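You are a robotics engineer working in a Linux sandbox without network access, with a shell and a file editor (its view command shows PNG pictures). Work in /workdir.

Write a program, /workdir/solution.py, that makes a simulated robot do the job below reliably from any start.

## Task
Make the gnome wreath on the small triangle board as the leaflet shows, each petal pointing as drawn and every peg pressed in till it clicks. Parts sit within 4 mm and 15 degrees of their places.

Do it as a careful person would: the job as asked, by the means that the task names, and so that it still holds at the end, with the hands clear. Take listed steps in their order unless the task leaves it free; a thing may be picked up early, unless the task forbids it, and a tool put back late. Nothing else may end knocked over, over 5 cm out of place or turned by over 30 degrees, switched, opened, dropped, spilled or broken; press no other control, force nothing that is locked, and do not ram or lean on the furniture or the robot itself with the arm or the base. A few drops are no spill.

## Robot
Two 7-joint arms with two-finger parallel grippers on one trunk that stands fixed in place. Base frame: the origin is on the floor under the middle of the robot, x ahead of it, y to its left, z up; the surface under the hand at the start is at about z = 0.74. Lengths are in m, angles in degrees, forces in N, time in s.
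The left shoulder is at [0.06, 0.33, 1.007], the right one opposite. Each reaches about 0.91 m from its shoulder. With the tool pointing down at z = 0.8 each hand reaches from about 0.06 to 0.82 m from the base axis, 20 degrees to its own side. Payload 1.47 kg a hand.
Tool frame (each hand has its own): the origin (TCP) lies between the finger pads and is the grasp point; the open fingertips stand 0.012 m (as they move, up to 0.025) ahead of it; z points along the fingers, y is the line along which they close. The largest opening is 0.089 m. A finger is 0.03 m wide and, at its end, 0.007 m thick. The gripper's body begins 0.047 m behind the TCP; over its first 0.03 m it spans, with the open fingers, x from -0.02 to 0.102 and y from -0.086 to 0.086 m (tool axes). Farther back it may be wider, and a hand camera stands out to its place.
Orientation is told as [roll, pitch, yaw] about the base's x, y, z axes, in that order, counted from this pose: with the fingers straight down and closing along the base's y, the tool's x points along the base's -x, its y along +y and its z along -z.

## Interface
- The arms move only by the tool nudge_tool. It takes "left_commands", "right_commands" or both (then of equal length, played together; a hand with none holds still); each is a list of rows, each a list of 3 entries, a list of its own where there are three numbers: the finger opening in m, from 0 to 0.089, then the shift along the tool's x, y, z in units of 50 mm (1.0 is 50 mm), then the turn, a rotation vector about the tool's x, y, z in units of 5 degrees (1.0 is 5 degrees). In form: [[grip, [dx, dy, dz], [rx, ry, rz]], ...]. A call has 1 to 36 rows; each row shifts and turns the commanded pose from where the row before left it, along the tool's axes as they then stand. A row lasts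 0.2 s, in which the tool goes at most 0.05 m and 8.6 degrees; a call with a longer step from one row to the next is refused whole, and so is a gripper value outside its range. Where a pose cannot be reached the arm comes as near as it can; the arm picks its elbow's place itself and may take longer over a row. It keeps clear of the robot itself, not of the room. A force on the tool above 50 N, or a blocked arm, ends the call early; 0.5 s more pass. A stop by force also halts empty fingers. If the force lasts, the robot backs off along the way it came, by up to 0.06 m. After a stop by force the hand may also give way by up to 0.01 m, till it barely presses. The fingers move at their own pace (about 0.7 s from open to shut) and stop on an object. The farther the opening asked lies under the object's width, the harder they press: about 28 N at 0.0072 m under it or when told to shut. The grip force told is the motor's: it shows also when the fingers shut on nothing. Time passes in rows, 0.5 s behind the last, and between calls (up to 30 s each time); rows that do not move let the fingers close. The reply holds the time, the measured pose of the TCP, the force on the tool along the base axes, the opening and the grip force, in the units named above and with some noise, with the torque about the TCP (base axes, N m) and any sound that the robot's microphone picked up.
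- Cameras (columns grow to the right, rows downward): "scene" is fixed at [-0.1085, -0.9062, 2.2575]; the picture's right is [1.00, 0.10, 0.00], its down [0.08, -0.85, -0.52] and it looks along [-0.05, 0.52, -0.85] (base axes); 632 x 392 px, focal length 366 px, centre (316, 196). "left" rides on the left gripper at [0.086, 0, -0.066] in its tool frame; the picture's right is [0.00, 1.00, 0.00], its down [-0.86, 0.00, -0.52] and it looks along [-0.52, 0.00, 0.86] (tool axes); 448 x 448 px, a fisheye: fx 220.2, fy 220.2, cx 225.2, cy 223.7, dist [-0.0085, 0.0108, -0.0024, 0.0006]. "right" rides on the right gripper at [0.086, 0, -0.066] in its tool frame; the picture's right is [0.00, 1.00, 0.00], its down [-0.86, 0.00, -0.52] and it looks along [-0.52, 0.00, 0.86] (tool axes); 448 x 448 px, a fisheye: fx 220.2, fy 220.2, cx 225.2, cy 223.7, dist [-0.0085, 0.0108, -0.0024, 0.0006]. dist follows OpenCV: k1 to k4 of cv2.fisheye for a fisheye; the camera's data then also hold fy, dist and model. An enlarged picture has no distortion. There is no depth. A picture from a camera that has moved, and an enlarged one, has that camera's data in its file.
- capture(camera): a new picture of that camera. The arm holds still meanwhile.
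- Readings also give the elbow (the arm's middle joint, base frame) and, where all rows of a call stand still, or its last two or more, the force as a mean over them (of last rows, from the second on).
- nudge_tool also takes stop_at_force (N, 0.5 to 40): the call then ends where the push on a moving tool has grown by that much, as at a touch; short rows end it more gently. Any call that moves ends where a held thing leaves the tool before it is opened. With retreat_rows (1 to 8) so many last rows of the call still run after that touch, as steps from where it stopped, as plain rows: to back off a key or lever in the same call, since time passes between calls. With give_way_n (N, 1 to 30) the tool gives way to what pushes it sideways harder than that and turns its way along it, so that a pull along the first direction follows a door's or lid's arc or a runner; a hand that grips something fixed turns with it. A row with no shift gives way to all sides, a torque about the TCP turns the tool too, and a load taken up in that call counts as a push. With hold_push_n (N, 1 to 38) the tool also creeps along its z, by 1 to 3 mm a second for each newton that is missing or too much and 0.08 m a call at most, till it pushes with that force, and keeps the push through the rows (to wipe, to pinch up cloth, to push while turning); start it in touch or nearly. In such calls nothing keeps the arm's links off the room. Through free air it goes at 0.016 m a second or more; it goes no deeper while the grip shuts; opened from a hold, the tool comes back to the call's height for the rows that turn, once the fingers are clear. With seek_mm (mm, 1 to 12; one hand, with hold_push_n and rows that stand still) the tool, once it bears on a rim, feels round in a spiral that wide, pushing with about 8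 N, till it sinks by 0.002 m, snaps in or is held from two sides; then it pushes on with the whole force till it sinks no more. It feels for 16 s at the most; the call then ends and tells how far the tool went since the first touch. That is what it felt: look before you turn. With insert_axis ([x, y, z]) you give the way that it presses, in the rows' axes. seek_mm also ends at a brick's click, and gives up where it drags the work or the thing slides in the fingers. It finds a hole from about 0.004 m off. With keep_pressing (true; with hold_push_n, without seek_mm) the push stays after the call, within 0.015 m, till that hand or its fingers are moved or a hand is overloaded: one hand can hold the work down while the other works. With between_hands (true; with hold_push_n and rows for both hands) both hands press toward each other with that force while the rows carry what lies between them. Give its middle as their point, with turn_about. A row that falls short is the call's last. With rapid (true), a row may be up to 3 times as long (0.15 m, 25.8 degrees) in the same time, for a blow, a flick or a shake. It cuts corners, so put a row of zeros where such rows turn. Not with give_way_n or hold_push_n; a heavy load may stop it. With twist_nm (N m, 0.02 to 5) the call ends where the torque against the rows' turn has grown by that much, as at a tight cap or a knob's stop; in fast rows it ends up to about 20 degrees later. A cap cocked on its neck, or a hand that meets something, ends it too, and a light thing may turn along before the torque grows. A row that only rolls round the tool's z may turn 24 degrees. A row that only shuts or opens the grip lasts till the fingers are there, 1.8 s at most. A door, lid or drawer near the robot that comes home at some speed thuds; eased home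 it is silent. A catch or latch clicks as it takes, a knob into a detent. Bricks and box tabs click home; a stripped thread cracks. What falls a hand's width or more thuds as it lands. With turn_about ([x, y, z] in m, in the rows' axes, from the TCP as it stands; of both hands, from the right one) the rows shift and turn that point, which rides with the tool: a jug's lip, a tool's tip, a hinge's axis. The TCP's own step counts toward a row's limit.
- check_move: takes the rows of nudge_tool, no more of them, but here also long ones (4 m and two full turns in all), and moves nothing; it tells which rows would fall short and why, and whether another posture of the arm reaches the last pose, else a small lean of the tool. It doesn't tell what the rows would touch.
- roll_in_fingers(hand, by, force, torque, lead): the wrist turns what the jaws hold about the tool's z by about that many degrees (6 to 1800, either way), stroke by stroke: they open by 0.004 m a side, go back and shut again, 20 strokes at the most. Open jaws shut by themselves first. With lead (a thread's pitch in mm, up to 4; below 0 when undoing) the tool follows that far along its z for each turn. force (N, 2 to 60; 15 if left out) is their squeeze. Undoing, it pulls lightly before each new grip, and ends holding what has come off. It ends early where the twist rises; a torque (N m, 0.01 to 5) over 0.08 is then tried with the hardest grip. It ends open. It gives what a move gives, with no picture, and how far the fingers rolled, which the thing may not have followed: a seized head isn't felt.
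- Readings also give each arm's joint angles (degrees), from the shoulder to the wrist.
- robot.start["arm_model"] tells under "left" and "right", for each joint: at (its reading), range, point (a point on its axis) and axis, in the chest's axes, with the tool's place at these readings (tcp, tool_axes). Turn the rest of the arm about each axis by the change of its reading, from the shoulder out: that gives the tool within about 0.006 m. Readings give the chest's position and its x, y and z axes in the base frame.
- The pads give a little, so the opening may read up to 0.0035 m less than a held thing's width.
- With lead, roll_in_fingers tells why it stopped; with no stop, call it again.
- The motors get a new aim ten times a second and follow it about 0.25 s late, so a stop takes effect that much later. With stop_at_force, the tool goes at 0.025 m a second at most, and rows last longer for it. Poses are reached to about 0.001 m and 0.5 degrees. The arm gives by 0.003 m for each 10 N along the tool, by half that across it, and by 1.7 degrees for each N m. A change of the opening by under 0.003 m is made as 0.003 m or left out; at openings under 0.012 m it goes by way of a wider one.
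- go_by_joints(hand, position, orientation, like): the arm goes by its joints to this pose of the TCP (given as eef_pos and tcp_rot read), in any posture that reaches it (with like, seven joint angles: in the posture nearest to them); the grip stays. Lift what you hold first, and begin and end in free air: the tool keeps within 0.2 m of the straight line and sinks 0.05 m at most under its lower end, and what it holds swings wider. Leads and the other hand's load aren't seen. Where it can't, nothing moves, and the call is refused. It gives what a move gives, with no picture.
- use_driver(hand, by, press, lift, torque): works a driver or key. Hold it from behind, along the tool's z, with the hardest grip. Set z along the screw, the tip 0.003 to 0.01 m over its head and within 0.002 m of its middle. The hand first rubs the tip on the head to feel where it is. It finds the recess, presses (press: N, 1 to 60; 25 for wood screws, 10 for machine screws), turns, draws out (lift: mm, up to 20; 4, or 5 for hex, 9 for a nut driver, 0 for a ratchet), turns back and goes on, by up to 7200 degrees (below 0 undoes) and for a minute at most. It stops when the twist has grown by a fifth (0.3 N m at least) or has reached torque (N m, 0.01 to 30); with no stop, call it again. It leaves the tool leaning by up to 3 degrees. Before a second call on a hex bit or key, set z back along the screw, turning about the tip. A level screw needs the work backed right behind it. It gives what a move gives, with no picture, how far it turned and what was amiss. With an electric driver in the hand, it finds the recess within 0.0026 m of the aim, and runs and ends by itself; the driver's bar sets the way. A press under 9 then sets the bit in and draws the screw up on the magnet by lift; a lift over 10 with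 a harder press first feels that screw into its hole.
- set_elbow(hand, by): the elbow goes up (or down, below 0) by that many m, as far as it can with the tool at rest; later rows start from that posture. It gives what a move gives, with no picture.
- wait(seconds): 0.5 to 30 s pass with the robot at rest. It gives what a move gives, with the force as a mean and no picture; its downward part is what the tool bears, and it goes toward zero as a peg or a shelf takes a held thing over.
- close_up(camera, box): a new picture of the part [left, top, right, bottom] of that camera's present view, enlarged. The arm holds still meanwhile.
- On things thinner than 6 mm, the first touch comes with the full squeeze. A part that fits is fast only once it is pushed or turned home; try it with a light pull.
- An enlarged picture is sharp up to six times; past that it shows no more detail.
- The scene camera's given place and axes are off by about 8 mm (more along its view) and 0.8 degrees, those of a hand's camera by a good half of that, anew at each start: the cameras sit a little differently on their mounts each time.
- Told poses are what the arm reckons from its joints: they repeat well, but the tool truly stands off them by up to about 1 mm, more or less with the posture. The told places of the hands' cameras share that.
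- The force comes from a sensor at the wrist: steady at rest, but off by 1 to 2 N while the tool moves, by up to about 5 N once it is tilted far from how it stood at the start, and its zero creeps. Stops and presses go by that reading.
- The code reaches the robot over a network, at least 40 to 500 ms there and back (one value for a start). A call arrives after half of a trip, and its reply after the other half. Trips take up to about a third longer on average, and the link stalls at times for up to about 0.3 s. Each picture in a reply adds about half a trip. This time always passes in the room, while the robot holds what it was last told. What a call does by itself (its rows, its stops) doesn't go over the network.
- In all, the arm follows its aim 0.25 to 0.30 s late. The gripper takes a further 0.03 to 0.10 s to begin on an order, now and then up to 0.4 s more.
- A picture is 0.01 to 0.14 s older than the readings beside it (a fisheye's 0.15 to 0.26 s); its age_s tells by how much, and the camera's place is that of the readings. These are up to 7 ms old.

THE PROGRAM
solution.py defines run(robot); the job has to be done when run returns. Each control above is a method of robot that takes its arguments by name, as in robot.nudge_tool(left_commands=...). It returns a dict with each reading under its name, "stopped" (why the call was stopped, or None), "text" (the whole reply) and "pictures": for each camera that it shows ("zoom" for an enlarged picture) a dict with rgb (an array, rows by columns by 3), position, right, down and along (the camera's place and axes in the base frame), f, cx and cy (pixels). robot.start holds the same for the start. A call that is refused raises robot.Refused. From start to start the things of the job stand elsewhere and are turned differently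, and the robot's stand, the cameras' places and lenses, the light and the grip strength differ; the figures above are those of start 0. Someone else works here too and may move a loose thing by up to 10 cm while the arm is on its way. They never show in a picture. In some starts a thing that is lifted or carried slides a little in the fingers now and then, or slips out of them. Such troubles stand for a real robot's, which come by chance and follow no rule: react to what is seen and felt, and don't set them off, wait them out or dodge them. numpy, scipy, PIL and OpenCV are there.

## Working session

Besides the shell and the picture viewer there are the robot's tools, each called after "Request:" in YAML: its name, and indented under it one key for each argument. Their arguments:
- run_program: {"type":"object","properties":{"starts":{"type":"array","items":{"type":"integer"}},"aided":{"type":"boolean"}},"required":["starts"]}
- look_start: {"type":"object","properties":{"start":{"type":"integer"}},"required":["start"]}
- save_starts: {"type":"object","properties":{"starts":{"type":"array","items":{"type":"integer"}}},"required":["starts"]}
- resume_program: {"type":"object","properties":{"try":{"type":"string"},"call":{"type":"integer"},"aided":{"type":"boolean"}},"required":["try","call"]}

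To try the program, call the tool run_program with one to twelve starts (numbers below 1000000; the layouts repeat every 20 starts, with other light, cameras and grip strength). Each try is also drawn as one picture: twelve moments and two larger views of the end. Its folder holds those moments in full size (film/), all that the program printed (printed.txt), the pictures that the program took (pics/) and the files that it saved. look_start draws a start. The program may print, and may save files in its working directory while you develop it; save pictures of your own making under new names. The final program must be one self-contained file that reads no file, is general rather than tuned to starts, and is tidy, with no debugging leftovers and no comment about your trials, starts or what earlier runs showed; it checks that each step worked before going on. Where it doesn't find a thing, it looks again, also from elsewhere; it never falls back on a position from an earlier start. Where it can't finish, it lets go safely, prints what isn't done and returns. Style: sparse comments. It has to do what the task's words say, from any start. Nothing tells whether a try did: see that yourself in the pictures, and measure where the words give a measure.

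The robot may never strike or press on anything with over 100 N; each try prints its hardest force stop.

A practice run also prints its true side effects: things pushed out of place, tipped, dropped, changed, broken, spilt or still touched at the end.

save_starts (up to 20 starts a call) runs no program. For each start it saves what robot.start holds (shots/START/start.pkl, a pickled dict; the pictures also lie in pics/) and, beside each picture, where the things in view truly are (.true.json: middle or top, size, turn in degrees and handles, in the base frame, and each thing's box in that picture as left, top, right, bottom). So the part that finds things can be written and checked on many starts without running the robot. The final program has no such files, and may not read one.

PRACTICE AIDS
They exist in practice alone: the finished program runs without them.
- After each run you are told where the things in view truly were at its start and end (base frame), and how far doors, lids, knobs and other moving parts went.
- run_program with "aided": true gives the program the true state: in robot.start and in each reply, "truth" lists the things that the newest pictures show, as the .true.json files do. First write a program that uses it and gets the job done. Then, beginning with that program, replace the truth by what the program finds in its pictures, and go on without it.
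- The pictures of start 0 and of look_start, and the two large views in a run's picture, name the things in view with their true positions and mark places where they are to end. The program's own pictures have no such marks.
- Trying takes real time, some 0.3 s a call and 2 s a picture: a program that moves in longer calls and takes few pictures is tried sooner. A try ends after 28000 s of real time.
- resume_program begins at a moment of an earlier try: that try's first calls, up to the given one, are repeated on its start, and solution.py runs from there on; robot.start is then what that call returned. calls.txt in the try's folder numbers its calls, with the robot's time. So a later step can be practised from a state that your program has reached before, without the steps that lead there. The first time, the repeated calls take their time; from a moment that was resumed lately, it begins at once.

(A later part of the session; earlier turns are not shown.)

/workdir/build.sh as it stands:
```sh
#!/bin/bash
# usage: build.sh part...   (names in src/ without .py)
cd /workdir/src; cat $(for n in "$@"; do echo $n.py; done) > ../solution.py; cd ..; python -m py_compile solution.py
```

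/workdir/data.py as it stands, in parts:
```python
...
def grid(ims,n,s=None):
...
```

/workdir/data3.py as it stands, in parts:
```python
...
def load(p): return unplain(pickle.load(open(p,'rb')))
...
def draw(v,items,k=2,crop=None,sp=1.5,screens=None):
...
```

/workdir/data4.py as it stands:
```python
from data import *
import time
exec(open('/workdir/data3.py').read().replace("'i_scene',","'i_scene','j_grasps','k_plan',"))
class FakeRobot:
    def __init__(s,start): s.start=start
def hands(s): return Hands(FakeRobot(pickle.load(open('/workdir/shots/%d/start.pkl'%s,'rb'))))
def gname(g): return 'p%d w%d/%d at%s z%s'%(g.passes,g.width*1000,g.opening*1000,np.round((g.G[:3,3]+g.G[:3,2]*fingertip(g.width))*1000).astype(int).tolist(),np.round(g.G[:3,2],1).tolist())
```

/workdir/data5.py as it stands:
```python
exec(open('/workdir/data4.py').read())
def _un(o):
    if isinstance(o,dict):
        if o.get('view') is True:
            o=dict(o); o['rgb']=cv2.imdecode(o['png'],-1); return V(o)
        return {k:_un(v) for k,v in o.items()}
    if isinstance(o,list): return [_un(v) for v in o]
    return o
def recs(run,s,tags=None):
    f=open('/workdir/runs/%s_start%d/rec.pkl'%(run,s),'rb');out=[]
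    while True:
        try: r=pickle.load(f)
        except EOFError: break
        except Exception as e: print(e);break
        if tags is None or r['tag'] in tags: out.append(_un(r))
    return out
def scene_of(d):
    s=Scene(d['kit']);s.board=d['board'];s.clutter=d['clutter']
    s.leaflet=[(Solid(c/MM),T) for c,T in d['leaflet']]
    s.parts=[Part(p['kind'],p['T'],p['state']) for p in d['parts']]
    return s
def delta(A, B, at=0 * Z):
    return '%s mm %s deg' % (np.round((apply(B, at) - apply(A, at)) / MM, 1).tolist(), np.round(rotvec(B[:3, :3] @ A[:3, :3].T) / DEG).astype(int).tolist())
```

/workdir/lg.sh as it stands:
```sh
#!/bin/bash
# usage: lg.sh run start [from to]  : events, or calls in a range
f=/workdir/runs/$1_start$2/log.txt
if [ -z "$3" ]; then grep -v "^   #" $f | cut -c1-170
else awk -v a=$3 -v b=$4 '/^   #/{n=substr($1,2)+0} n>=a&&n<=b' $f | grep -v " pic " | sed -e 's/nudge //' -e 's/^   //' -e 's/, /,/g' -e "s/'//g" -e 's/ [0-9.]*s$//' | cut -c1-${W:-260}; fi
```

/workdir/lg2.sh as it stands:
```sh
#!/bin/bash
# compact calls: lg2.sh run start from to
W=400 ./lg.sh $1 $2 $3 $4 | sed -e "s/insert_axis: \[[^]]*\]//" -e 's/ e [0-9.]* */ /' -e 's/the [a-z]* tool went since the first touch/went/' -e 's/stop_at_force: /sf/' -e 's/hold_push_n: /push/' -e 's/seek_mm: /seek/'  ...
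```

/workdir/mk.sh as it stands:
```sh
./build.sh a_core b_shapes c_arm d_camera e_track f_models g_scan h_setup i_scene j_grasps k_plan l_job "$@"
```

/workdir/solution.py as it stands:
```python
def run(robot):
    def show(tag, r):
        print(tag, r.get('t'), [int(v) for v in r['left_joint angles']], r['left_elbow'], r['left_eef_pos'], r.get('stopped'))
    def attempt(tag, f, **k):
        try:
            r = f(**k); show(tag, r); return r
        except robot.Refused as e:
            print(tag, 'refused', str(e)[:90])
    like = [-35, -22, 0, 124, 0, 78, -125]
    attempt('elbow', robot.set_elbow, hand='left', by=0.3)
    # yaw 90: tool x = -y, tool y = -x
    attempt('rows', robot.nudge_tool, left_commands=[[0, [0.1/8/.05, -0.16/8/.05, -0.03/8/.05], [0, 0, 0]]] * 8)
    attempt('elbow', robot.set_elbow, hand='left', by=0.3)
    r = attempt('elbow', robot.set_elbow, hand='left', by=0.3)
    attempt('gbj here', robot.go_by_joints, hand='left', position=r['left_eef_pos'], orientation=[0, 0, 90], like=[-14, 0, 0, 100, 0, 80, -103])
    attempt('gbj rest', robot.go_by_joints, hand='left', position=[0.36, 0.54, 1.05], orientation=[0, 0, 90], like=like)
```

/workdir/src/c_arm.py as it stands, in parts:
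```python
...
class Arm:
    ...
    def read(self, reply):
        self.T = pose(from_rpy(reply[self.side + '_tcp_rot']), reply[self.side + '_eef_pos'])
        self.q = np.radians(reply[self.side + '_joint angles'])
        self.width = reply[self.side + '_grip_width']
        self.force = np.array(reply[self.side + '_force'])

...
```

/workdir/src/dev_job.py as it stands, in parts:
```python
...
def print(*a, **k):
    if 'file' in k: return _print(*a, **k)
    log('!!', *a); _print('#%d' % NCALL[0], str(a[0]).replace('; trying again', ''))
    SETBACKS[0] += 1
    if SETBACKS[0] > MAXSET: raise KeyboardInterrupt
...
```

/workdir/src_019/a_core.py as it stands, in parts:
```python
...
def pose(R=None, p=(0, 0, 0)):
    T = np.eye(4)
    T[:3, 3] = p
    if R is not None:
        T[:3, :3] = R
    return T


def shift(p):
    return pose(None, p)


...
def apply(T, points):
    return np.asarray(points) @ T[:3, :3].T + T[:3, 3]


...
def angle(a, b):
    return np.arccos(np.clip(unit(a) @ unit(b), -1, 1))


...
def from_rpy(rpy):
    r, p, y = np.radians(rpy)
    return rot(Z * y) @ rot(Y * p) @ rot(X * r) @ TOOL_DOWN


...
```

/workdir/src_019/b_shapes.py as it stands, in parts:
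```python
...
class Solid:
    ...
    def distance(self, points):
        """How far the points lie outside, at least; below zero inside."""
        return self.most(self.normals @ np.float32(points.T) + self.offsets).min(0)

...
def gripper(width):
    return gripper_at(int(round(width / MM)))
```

```bash
cd /workdir
cat > t22.py <<'EOF'
import pickle,numpy as np
D=pickle.load(open('tmp/tf0.pkl','rb'))+pickle.load(open('tmp/tf1.pkl','rb'))
def m(e,h,w=1e-3):
    p=.03*e[:,1]/(1-e[:,1]);return (p/(p+h)*np.exp(-(e[:,0]/w)**2)).mean()
T=[d for d in D if d[0]=='true'];F=[d for d in D if d[0]=='false' and d[8]>.5 and d[9]<.0055]
print(len(T),len(F))
for name,f in (('score',lambda d:d[6]),('h.03',lambda d:m(d[7],.03)),('h.015',lambda d:m(d[7],.015)),('h.008',lambda d:m(d[7],.008)),('h.004',lambda d:m(d[7],.004)),('h.008w.7',lambda d:m(d[7],.008,7e-4))):
    print(name,'true',np.sort([f(d) for d in T])[:8].round(2),'false',np.sort([f(d) for d in F])[::-1][:12].round(2))
for d in sorted(F,key=lambda d:-m(d[7],.008))[:14]: print(d[1:5],d[5].round(2),'%.2f %.2f n%d'%(d[6],m(d[7],.008),len(d[7])))
for d in sorted(T,key=lambda d:m(d[7],.008))[:4]: print('T',d[1:5],d[5].round(2),'%.2f %.2f'%(d[6],m(d[7],.008)))
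EOF
python3 t22.py
```

```text
102 250
score true [0.52 0.53 0.54 0.54 0.54 0.55 0.55 0.55] false [0.65 0.59 0.55 0.44 0.38 0.38 0.38 0.37 0.37 0.36 0.35 0.35]
h.03 true [0.51 0.53 0.53 0.55 0.55 0.55 0.56 0.56] false [0.59 0.55 0.5  0.45 0.38 0.38 0.38 0.37 0.37 0.36 0.36 0.36]
h.015 true [0.56 0.58 0.58 0.61 0.61 0.62 0.63 0.63] false [0.63 0.61 0.54 0.52 0.49 0.49 0.49 0.46 0.46 0.45 0.43 0.42]
h.008 true [0.58 0.6  0.61 0.65 0.65 0.65 0.66 0.66] false [0.66 0.65 0.57 0.57 0.57 0.57 0.56 0.53 0.53 0.52 0.47 0.47]
h.004 true [0.6  0.62 0.63 0.67 0.67 0.67 0.68 0.68] false [0.68 0.67 0.64 0.64 0.64 0.6  0.59 0.58 0.58 0.57 0.51 0.51]
h.008w.7 true [0.47 0.49 0.5  0.5  0.52 0.53 0.53 0.54] false [0.62 0.55 0.5  0.5  0.5  0.49 0.45 0.45 0.43 0.4  0.39 0.38]
('019', 22, 278, 'lookfor') [ 0.35 -0.24  0.79] 0.59 0.66 n281
('019', 22, 101, 'stock') [ 0.62 -0.34  0.77] 0.55 0.65 n515
('024', 38, 340, 'lookfor') [ 0.42 -0.1   0.78] 0.38 0.57 n503
('024', 38, 340, 'lookfor') [ 0.42 -0.1   0.78] 0.38 0.57 n503
('024', 38, 340, 'lookfor') [ 0.42 -0.1   0.78] 0.38 0.57 n503
('019', 35, 1062, 'stock') [ 0.4  -0.08  0.78] 0.44 0.57 n504
('019', 22, 278, 'lookfor') [ 0.44 -0.24  0.78] 0.65 0.56 n350
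('024', 38, 424, 'stock') [ 0.42 -0.1   0.78] 0.37 0.53 n727
('024', 38, 424, 'stock') [ 0.42 -0.1   0.78] 0.37 0.53 n690
('024', 38, 424, 'stock') [ 0.42 -0.1   0.78] 0.36 0.52 n634
('024', 29, 928, 'stock') [0.17 0.29 0.76] 0.35 0.47 n279
('024', 29, 1113, 'stock') [0.19 0.31 0.76] 0.34 0.47 n284
('024', 24, 101, 'stock') [0.18 0.09 0.79] 0.34 0.44 n330
('019', 25, 101, 'stock') [0.17 0.12 0.76] 0.31 0.44 n503
T ('024', 38, 101, 'stock') [ 0.5  -0.43  0.76] 0.52 0.58
T ('024', 38, 424, 'stock') [ 0.5  -0.43  0.76] 0.53 0.60
T ('019', 35, 102, 'stock') [ 0.62 -0.28  0.76] 0.55 0.61
T ('019', 22, 101, 'stock') [ 0.62 -0.34  0.77] 0.54 0.65
```

```bash
cd /workdir; C=130 ./lg2.sh 024 38 763 766 | grep '^#'; C=130 ./lg2.sh 024 38 780 782 | grep '^#';  C=130 ./lg2.sh 024 38 514 516 | grep '^#'; C=130 ./lg2.sh 024 38 558 560 | grep '^#'; C=130 ./lg2.sh 024 38 647 649 | grep '^#'; cat > t23.py <<'EOF'
exec(open('data5.py').read())
ims=[]
R=recs('024',38,['inspect','last'])
for c in (746,760,776):
    r=[r for r in R if r['call']==c and r['tag']=='inspect'][0]
    ims+=[draw(v,[(SOLIDS['brim'],r['fit'])],1) for v in r['views'][::2]]
for c in (514,558,647):
    r=min([r for r in R if r['tag']=='last'],key=lambda r:abs(r['call']-c));sc=scene_of(r['scene'])
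    ims.append(draw(r['views'][0],[(SOLIDS['white petal'],r['part']['T'])]+[(RACKS,sc.kit,(255,0,0))],1))
r=recs('024',29,['board'])[-1];sc=scene_of(r['scene'])
r=[q for q in recs('024',29,['board'])][-2];ims.append(draw(r['views'][0],[(BOARD,r['before'])],1))
cv2.imwrite('tmp/a.png',grid(ims,5,290)[...,::-1])
EOF
export OMP_NUM_THREADS=1 OPENBLAS_NUM_THREADS=1; timeout 500 python3 t23.py
```

```text
#763 1578.5 r 6  [.4447,-.0926,.9013] [48.3,-5.1,34.9] F [1.0,.0,-.3] w.0471  
#764 1580.9 r 8 {sf8} [.431,-.0679,.8759] [48.2,-5.1,34.9] F [2.3,-2.8,1.9] w.0477  
#765 1582.4 r 3  [.4323,-.0702,.8752] [48.8,-4.8,33.9] F [5.3,-5.6,-.2] w.0384  
#766 1585.1 r 3  [.4333,-.072,.8759] [49.2,-4.2,33.8] F [1.1,-.1,-.5] w.0471  
#780 1626.2 r 8 {sf8} [.4267,-.0678,.8851] [30.2,-28.1,39.0] F [1.8,-1.9,1.1] w.048  
#781 1627.6 r 3  [.4273,-.069,.8863] [30.2,-27.9,38.9] F [1.7,-4.1,3.0] w.0381  
#782 1630.0 r 3  [.4275,-.0694,.8876] [30.2,-27.8,39.1] F [1.4,.1,-.6] w.0468  
#515 1026.8 r 2  [.5505,-.0465,.7944] [32.1,-17.2,-133.7] F [.0,.5,-.1] w.0249  
#516 1028.8 r 6 {sf8} [.5559,-.057,.7808] [31.9,-16.8,-133.5] F [.6,.5,1.4] w.0249  {stopped in row 6 (right hand): "the force on 
#559 1121.4 r 2  [.4881,-.4424,.8101] [11.2,29.6,27.9] F [.4,.3,.5] w.0336  
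#560 1123.5 r 7 {sf8} [.4782,-.4427,.7952] [11.0,29.6,27.8] F [-.1,.5,2.5] w.0333  {stopped in row 7 (right hand): "the force on t
#648 1328.0 r 2  [.4778,-.4598,.8114] [-24.2,-12.0,-161.2] F [.0,.0,-.4] w.0327  
#649 1329.8 r 6 {sf8} [.4728,-.4552,.7964] [-23.9,-11.9,-161.3] F [-.5,.7,1.3] w.0327  {stopped in row 6 (right hand): "the force 
```

View /workdir/tmp/a.png

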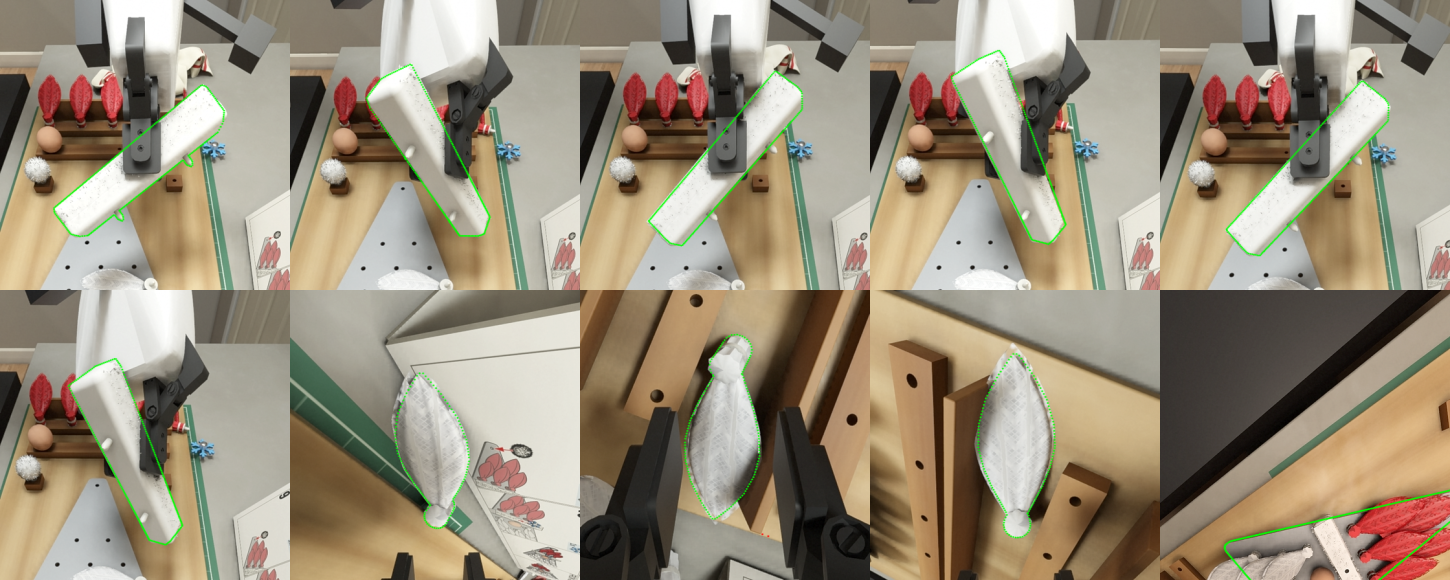

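```bash
cd /workdir; cat > t24.py <<'EOF'
exec(open('data5.py').read())
R=recs('024',38,['last'])
for c,p,rpy,w in ((514,[.5505,-.0465,.7944],[32.1,-17.2,-133.7],.025),(558,[.4881,-.4424,.8101],[11.2,29.6,27.9],.0336),(647,[.4778,-.4598,.8114],[-24.2,-12.0,-161.2],.0327)):
    r=min(R,key=lambda r:abs(r['call']-c));sc=scene_of(r['scene']);T=pose(from_rpy(rpy),p);PT=r['part']['T']
    print(c,'stem tilt',int(angle(PT[:3,2],Z)/DEG),'foot',PT[:3,3].round(3),'in tool',apply(inv(T@shift(.03*Z)),PT[:3,3]).round(4))
    for d in (18,22,26,30):
        P=apply(T@shift(d*MM*Z),gripper(w).skin)
        print('  ',d,'racks %.1f table %.1f self %.1f leaflet %.1f'%(RACKS.distance(apply(inv(sc.kit),P)).min()/MM,(P[:,2].min()-sc.table)/MM,SOLIDS['white petal'].distance(apply(inv(PT),P)).min()/MM,sc.leaflet[0][0].distance(apply(inv(sc.leaflet[0][1]),P)).min()/MM))
EOF
export OMP_NUM_THREADS=1 OPENBLAS_NUM_THREADS=1; timeout 500 python3 t24.py; grep -A0 '#516 \|#560 ' runs/024_start38/log.txt | sed 's/.*{.stopped/stopped/' | cut -c1-420
```

```text
514 stem tilt 50 foot [ 0.569 -0.079  0.747] in tool [0.0043 0.0046 0.03  ]
   18 racks -2.1 table 4.9 self 2.4 leaflet 2.2
   22 racks -3.3 table 1.7 self 2.1 leaflet 0.1
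   26 racks -4.5 table -1.5 self 2.3 leaflet -2.1
   30 racks -4.5 table -4.8 self 1.2 leaflet -4.2
558 stem tilt 39 foot [ 0.458 -0.44   0.757] in tool [-0.0045  0.0047  0.0309]
   18 racks -1.1 table 22.1 self 6.4 leaflet 37.4
   22 racks -3.9 table 18.7 self 6.0 leaflet 37.4
   26 racks -4.9 table 15.3 self 6.0 leaflet 37.5
   30 racks -5.9 table 11.9 self 5.5 leaflet 37.6
647 stem tilt 39 foot [ 0.459 -0.44   0.756] in tool [-0.0002  0.0003  0.0316]
   18 racks -2.4 table 20.8 self 7.7 leaflet 21.8
   22 racks -5.0 table 17.2 self 6.8 leaflet 21.1
   26 racks -6.7 table 13.6 self 5.5 leaflet 20.5
   30 racks -6.9 table 10.1 self 5.2 leaflet 19.5
stopped in row 6 (right hand)': "the force on the tool changed by as much as was asked; the commanded pose now lies on the row's line, as far along as the tool got"} STOP stopped in row 6 (right hand): the force on the tool changed by as much as was asked; the commanded pose now lies on the row's line, as far along as the tool got  2.9s
--
stopped in row 7 (right hand)': "the force on the tool changed by as much as was asked; the commanded pose now lies on the row's line, as far along as the tool got"} STOP stopped in row 7 (right hand): the force on the tool changed by as much as was asked; the commanded pose now lies on the row's line, as far along as the tool got  3.9s
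```

```bash
cd /workdir && cat mk.sh && wc -l src/*.py && cat ed.py
```

```text
./build.sh a_core b_shapes c_arm d_camera e_track f_models g_scan h_setup i_scene j_grasps k_plan l_job "$@"
   105 src/a_core.py
   120 src/b_shapes.py
   272 src/c_arm.py
   110 src/d_camera.py
    31 src/dev_collect.py
    47 src/dev_collect2.py
    16 src/dev_collect3.py
    41 src/dev_ho.py
    77 src/dev_job.py
    32 src/dev_log.py
     3 src/dev_special.py
     3 src/dev_tab.py
    82 src/e_track.py
   114 src/f_models.py
   143 src/g_scan.py
    71 src/h_setup.py
   250 src/i_scene.py
    82 src/j_grasps.py
   202 src/k_plan.py
   458 src/l_job.py
  2259 total
def sub(p,*pairs):
    p='/workdir/src/%s.py'%p;s=open(p).read()
    for a,b in zip(pairs[::2],pairs[1::2]):
        if isinstance(a,tuple): i=s.index(a[0]);j=s.index(a[1],i) if a[1] else len(s);s=s[:i]+b+s[j:]
        else:
            assert s.count(a)==1,(p,a,s.count(a));s=s.replace(a,b)
    open(p,'w').write(s)
```

```bash
cd /workdir && cat src/a_core.py src/c_arm.py
```

```text
"""Builds the gnome wreath: finds the kit and its parts with the hand cameras, plans grasps and
hand-overs against a model of the table, and presses each peg in until it clicks."""
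from collections import namedtuple
from functools import cached_property, lru_cache

import cv2
import numpy as np
from scipy import ndimage
from scipy.optimize import least_squares
from scipy.sparse import coo_matrix
from scipy.sparse.csgraph import connected_components
from scipy.spatial import ConvexHull, cKDTree
from scipy.spatial.transform import Rotation

MM = 0.001
DEG = np.pi / 180
X, Y, Z = np.eye(3)


# ---------------------------------------------------------------- geometry

def unit(v):
    return v / (np.linalg.norm(v, axis=-1, keepdims=True) + 1e-12)


def rot(v):
    return cv2.Rodrigues(np.asarray(v, float))[0]


def rotvec(R):
    return cv2.Rodrigues(np.ascontiguousarray(R[:3, :3]))[0].ravel()


def pose(R=None, p=(0, 0, 0)):
    T = np.eye(4)
    T[:3, 3] = p
    if R is not None:
        T[:3, :3] = R
    return T


def shift(p):
    return pose(None, p)


def twist(v):
    """Pose from a shift and a rotation vector."""
    return pose(rot(v[3:6]), v[:3])


def inv(T):
    return pose(T[:3, :3].T, -T[:3, :3].T @ T[:3, 3])


def apply(T, points):
    return np.asarray(points) @ T[:3, :3].T + T[:3, 3]


def blend(A, B, share):
    step = inv(A) @ B
    return A @ twist(share * np.r_[step[:3, 3], rotvec(step)])


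def between(a, b):
    """The smallest rotation vector that turns direction a into b."""
    axis = np.cross(a, b)
    if np.linalg.norm(axis) < 1e-9:
        axis = np.cross(a, X if abs(a[0]) < 0.9 else Y)
    return unit(axis) * np.arccos(np.clip(a @ b, -1, 1))


def angle(a, b):
    return np.arccos(np.clip(unit(a) @ unit(b), -1, 1))


def wrap(a):
    return (a + np.pi) % (2 * np.pi) - np.pi


def heading(yaw):
    return np.array([np.cos(yaw), np.sin(yaw), 0.0])


TOOL_DOWN = np.diag([-1.0, 1.0, -1.0])


def tool_rotation(yaw, lean=(0, 0, 0)):
    return rot(lean) @ rot(Z * yaw) @ TOOL_DOWN


def yaw_and_lean(R):
    lean = between(-Z, R[:3, 2])
    flat = rot(-lean) @ R[:3, :3] @ TOOL_DOWN
    return np.arctan2(flat[1, 0], flat[0, 0]), lean


def from_rpy(rpy):
    r, p, y = np.radians(rpy)
    return rot(Z * y) @ rot(Y * p) @ rot(X * r) @ TOOL_DOWN


def to_rpy(R):
    M = R[:3, :3] @ TOOL_DOWN
    return np.degrees([np.arctan2(M[2, 1], M[2, 2]), -np.arcsin(np.clip(M[2, 0], -1, 1)),
                       np.arctan2(M[1, 0], M[0, 0])]).tolist()


# ---------------------------------------------------------------- arms

FULL_OPEN = 0.089
GIVE_PER_NEWTON = np.array([0.3, 0.3, 0.5]) * MM
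REST_JOINTS = [-35, -22, 0, 124, 0, 78, -125]


def roll_between(start, goal):
    return wrap(yaw_and_lean(goal)[0] - yaw_and_lean(start)[0])


def straight_way(start, goal, roll, count):
    (yaw, lean), last_lean = yaw_and_lean(start), yaw_and_lean(goal)[1]
    return [pose(tool_rotation(yaw + s * roll, lean + s * (last_lean - lean)), (1 - s) * start[:3, 3] + s * goal[:3, 3])
            for s in np.arange(1, count + 1) / count]


class Setback(Exception):
    """A step that didn't work as meant."""


class Kinematics:
    def __init__(self, model, chest):
        self.zero = np.radians(model['at'])
        self.limits = np.radians(model['range'])
        self.points = apply(chest, model['point'])
        self.axes = unit(np.array(model['axis']) @ chest[:3, :3].T)
        self.tool = chest @ pose(rot(rotvec(np.array(model['tool_axes']).T)), model['tcp'])
        self.shoulder = self.points[0]

    def forward(self, q):
        R, t = np.eye(3), np.zeros(3)
        points, axes = np.empty((7, 3)), np.empty((7, 3))
        for k in range(7):
            points[k], axes[k] = R @ self.points[k] + t, R @ self.axes[k]
            R = R @ rot(self.axes[k] * (q[k] - self.zero[k]))
            t = points[k] - R @ self.points[k]
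        return pose(R, t) @ self.tool, points, axes

    def solve(self, goal, q):
        """Joint angles near q that reach the goal, or None. The wrist's roll is left unlimited."""
        low, high = np.r_[self.limits[:6, 0] + 0.06, -np.inf], np.r_[self.limits[:6, 1] - 0.06, np.inf]
        for _ in range(25):
            T, points, axes = self.forward(q)
            error = np.r_[goal[:3, 3] - T[:3, 3], 0.3 * rotvec(goal[:3, :3] @ T[:3, :3].T)]
            if np.linalg.norm(error) < MM:
                return q
            J = np.r_[np.cross(axes, T[:3, 3] - points).T, 0.3 * axes.T]
            for _ in range(2):
                step = J.T @ np.linalg.solve(J @ J.T + 2e-4 * np.eye(6), error)
                J = J * ~((q <= low) & (step < 0) | (q >= high) & (step > 0))
            q = np.clip(q + step * min(1.0, 0.5 / np.abs(step).max()), low, high)
        return None


class Arm:
    def __init__(self, hands, side):
        self.hands, self.side = hands, side
        self.sign = 1 if side == 'left' else -1
        start = hands.robot.start
        chest = pose(np.array(start['chest axes']).T, start['chest position'])
        self.kin = Kinematics(start['arm_model'][side], chest)
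        self.mount, self.cast = CAMERA_MOUNT, np.zeros(3)
        self.opening = FULL_OPEN
        self.read(start)
        self.aim, self.idle_force = self.T, self.force
        self.part = self.grasp = None
        self.rest = pose(tool_rotation(self.sign * 90 * DEG), [0.36, self.sign * 0.54, 1.05])

    @property
    def other(self):
        return self.hands.left if self.side == 'right' else self.hands.right

    @property
    def bulk(self):
        """The corners of the hand and of its load, in the tool's frame."""
        load = [apply(inv(self.grasp.G), self.part.solid.corners)] if self.part else []
        return np.vstack([gripper(max(self.width, self.opening)).corners] + load)

    def read(self, reply):
        self.T = pose(from_rpy(reply[self.side + '_tcp_rot']), reply[self.side + '_eef_pos'])
        self.q = np.radians(reply[self.side + '_joint angles'])
        self.width = reply[self.side + '_grip_width']
        self.force = np.array(reply[self.side + '_force'])

    def joints_at(self, goal, start, q):
        """The joint angles after the straight way from start to goal, with no limit to the wrist's roll."""
        for T in straight_way(start, goal, 0, 3):
            q = self.kin.solve(T, q)
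            if q is None:
                return None
        return q + np.eye(7)[6] * self.sign * roll_between(start, goal)

    def strain(self, T):
        """How awkward the pose is for this arm; infinite out of reach."""
        q = self.joints_at(T, self.rest, np.radians(REST_JOINTS))
        if q is None:
            return np.inf
        elbow, wrist, roll = np.degrees([q[3], q[5], abs(wrap(q[6]))])
        return (max(roll - 125, 0) / 30) ** 2 + (max(50 - elbow, elbow - 155, 0) / 15) ** 2 + (max(15 - wrist, wrist - 140, 0) / 25) ** 2

    def over(self, T, level):
        """The pose raised to this level, and drawn in as far as the arm needs."""
        raised, inward = shift(Z * max(level - T[2, 3], 0)) @ T, -heading(self.bearing(T[:3, 3]))
        for pull in (0, 0.03, 0.06, 0.1, 0.15) if level > T[2, 3] else ():
            q = self.joints_at(shift(pull * inward) @ raised, self.rest, np.radians(REST_JOINTS))
            if q is not None and q[3] > 35 * DEG:
                return shift(pull * inward) @ raised
        return raised

    def path(self, start, goal, step=0.04):
        """Poses on the straight way to the goal, rolling the way that the wrist allows."""
        roll, length = roll_between(start, goal), np.linalg.norm(goal[:3, 3] - start[:3, 3])
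        lean = np.linalg.norm(yaw_and_lean(goal)[1] - yaw_and_lean(start)[1])
        if np.hypot(roll, lean) > 10 * DEG or length > 0.15:
            q = self.joints_at(goal, self.aim, self.q)
            wrist = self.q[6] + self.sign * roll if q is None else q[6]
            if abs(wrist) > 185 * DEG:
                roll -= 2 * np.pi * np.sign(wrist) * self.sign
        return straight_way(start, goal, roll, int(np.ceil(max(length / step, (abs(roll) + lean) / (8.3 * DEG), 1))))

    def rows(self, poses):
        rows, last = [], self.aim
        for T in poses:
            step = inv(last) @ T
            rows.append([self.opening, (step[:3, 3] / 0.05).tolist(), (rotvec(step) / (5 * DEG)).tolist()])
            last = T
        return rows

    def play(self, poses, **options):
        """Sends the poses as rows; tells whether they all ran without a stop."""
        for batch in (poses[k:k + 36] for k in range(0, len(poses), 36)):
            reply = self.hands.call('nudge_tool', **{self.side + '_commands': self.rows(batch)}, **options)
            # The rows are steps from the robot's own aim, which can only be guessed from the readings.
            upset = reply['stopped'] or 'out of reach' in reply['text'] or 'hold_push_n' in options
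            self.aim = self.T if upset else blend(batch[-1], self.T, 0.4)
            if self.part and self.width < 0.5 * MM:
                raise Setback(f'the {self.part.kind} slipped out')
            if reply['stopped']:
                return False
        return True

    def is_at(self, T, distance=3 * MM, turn=2 * DEG):
        error = inv(self.T) @ T
        return np.linalg.norm(error[:3, 3]) < distance and np.linalg.norm(rotvec(error)) < turn

    def move(self, goal, step=0.04, rest=0, **options):
        return self.play(self.path(self.aim, goal, step) + [goal] * rest, **options)

    def back_off(self, distance):
        return self.move(self.aim @ shift(-distance * Z), step=0.025)

    def touch_down(self, goal):
        self.idle_force = self.force
        self.move(goal, step=2.5 * MM, stop_at_force=6)

    def bear_down(self, newtons):
        """Lets the arm's own give bring the force to so much, straight down."""
        goal = shift((self.force - self.idle_force - newtons * Z) * GIVE_PER_NEWTON) @ self.aim
        if self.move(goal, rest=1):
            self.aim = goal

    def push_home(self, goal, most=38):
        """Pushes down ever harder till it clicks, but only gently while well above the goal."""
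        clicks = self.hands.clicks
        self.touch_down(goal)
        for _ in range(12):
            push, height = (self.force - self.idle_force)[2], (self.T - goal)[2, 3] / MM
            limit = min(most, np.interp(height, (5, 7, 16, 20), (most, 7, 7, -5)))
            if self.hands.clicks > clicks or height < -6 or push > limit:
                break
            self.bear_down(min(push + 9, limit + 5))
        if push > 3:
            self.move(self.T, rest=1)
        self.aim = self.T

    def set_opening(self, opening):
        self.opening = float(np.clip(opening, 0, FULL_OPEN))
        return self.play([self.aim] * 3)

    def look(self, target, radius):
        """An enlarged picture of what lies within radius of the target."""
        q = apply(inv(self.T @ self.mount), target)
        lens = self.hands.robot.start['pictures'][self.side]
        centre = np.array([lens['cx'], lens['cy']])
        half = np.clip(lens['f'] * np.arctan(radius / np.linalg.norm(q)), 38, 135)
        offset = unit(q[:2]) * min(lens['f'] * angle(q, Z), 180)
        while np.hypot(*(np.abs(offset) + half)) > 243 or np.abs(offset).max() + half > 218:
            offset, half = 0.99 * offset, max(0.97 * half, 38)
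        box = [int(v) for v in np.r_[centre + offset - half, centre + offset + half]]
        reply = self.hands.call('close_up', camera=self.side, box=box)
        hands = [(arm.T, arm.width) for arm in (self, self.other)]
        return View(reply['pictures']['zoom'], self.side, self.T, self.mount, hands, self.cast)

    def facing(self, target, yaw, distance, slant, lean=(0, 0, 0)):
        """The tool pose that puts the target this far from the camera, slant off the tool's axis."""
        R = tool_rotation(yaw, lean)
        seen = CAMERA_MOUNT[:3, 3] + distance * np.array([-np.sin(slant), 0, np.cos(slant)])
        return pose(R, target - R @ seen)

    def bearing(self, point):
        d = point - self.kin.shoulder
        return np.arctan2(d[1], d[0])

    def upright(self, point, yaw):
        """The upright tool pose nearest to the point within easy reach."""
        out = (point - self.kin.shoulder) * [1, 1, 0]
        return pose(tool_rotation(yaw), point - out + unit(out) * np.clip(np.linalg.norm(out), 0.24, 0.665))

    def fly_over(self, eyes):
        """Pictures straight down from these places, at the yaw that reaches them best."""
        def poses(yaw):
            return [eye - tool_rotation(yaw) @ CAMERA_MOUNT[:3, 3] for eye in eyes]

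        def strain(yaw):
            out = np.linalg.norm((poses(yaw) - self.kin.shoulder)[:, :2], axis=1)
            return max(0, out.max() - 0.62) + max(0, 0.28 - out.min()) + 0.01 * abs(wrap(yaw - yaw_and_lean(self.aim)[0]))

        yaw = min(self.sign * np.arange(0, 271, 30) * DEG, key=strain)
        views = []
        for point in poses(yaw):
            self.move(self.upright(point, yaw), rest=2)
            views.append(self.look((self.T @ self.mount)[:3, 3] - 0.3 * Z, 0.16))
        return views

    def ring(self, point):
        """Upright poses that take the camera round the point, in the order that suits the wrist."""
        poses = [self.upright(point, self.sign * yaw * DEG) for yaw in range(10, 291, 70)]
        return poses[::-1] if self.q[6] > 0 else poses

    @property
    def is_twisted(self):
        return abs(self.q[2]) > 55 * DEG or self.q[1] < -50 * DEG

    def park(self):
        """Goes out of the way and sets the elbow upright, which drifts from move to move."""
        if not self.is_at(self.rest, 0.02):
            self.move(self.rest)
        if np.abs(self.q - np.radians(REST_JOINTS)).max() > 30 * DEG:
            self.hands.call('go_by_joints', hand=self.side, position=self.rest[:3, 3].tolist(),
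                            orientation=to_rpy(self.rest), like=REST_JOINTS)
            self.aim = self.T


class Hands:
    def __init__(self, robot):
        self.robot = robot
        self.calls = self.clicks = self.caught = 0
        self.last_pop = np.zeros(3)
        self.left, self.right = Arm(self, 'left'), Arm(self, 'right')

    def __iter__(self):
        return iter((self.left, self.right))

    def call(self, control, **arguments):
        self.calls += 1
        try:
            reply = getattr(self.robot, control)(**arguments)
        except self.robot.Refused as refusal:
            raise Setback(f'{control} was refused ({refusal})') from refusal
        if 'left_eef_pos' in reply:
            for arm in self:
                arm.read(reply)
        heard = str(reply.get('heard'))
        clicks = heard.count('snap') + heard.count('click')
        self.clicks += clicks
        self.caught += clicks - heard.count('pop')
        if 'pop' in heard:
            self.last_pop = min((arm.T[:3, 3] for arm in self), key=lambda point: point[2])
        return reply
```

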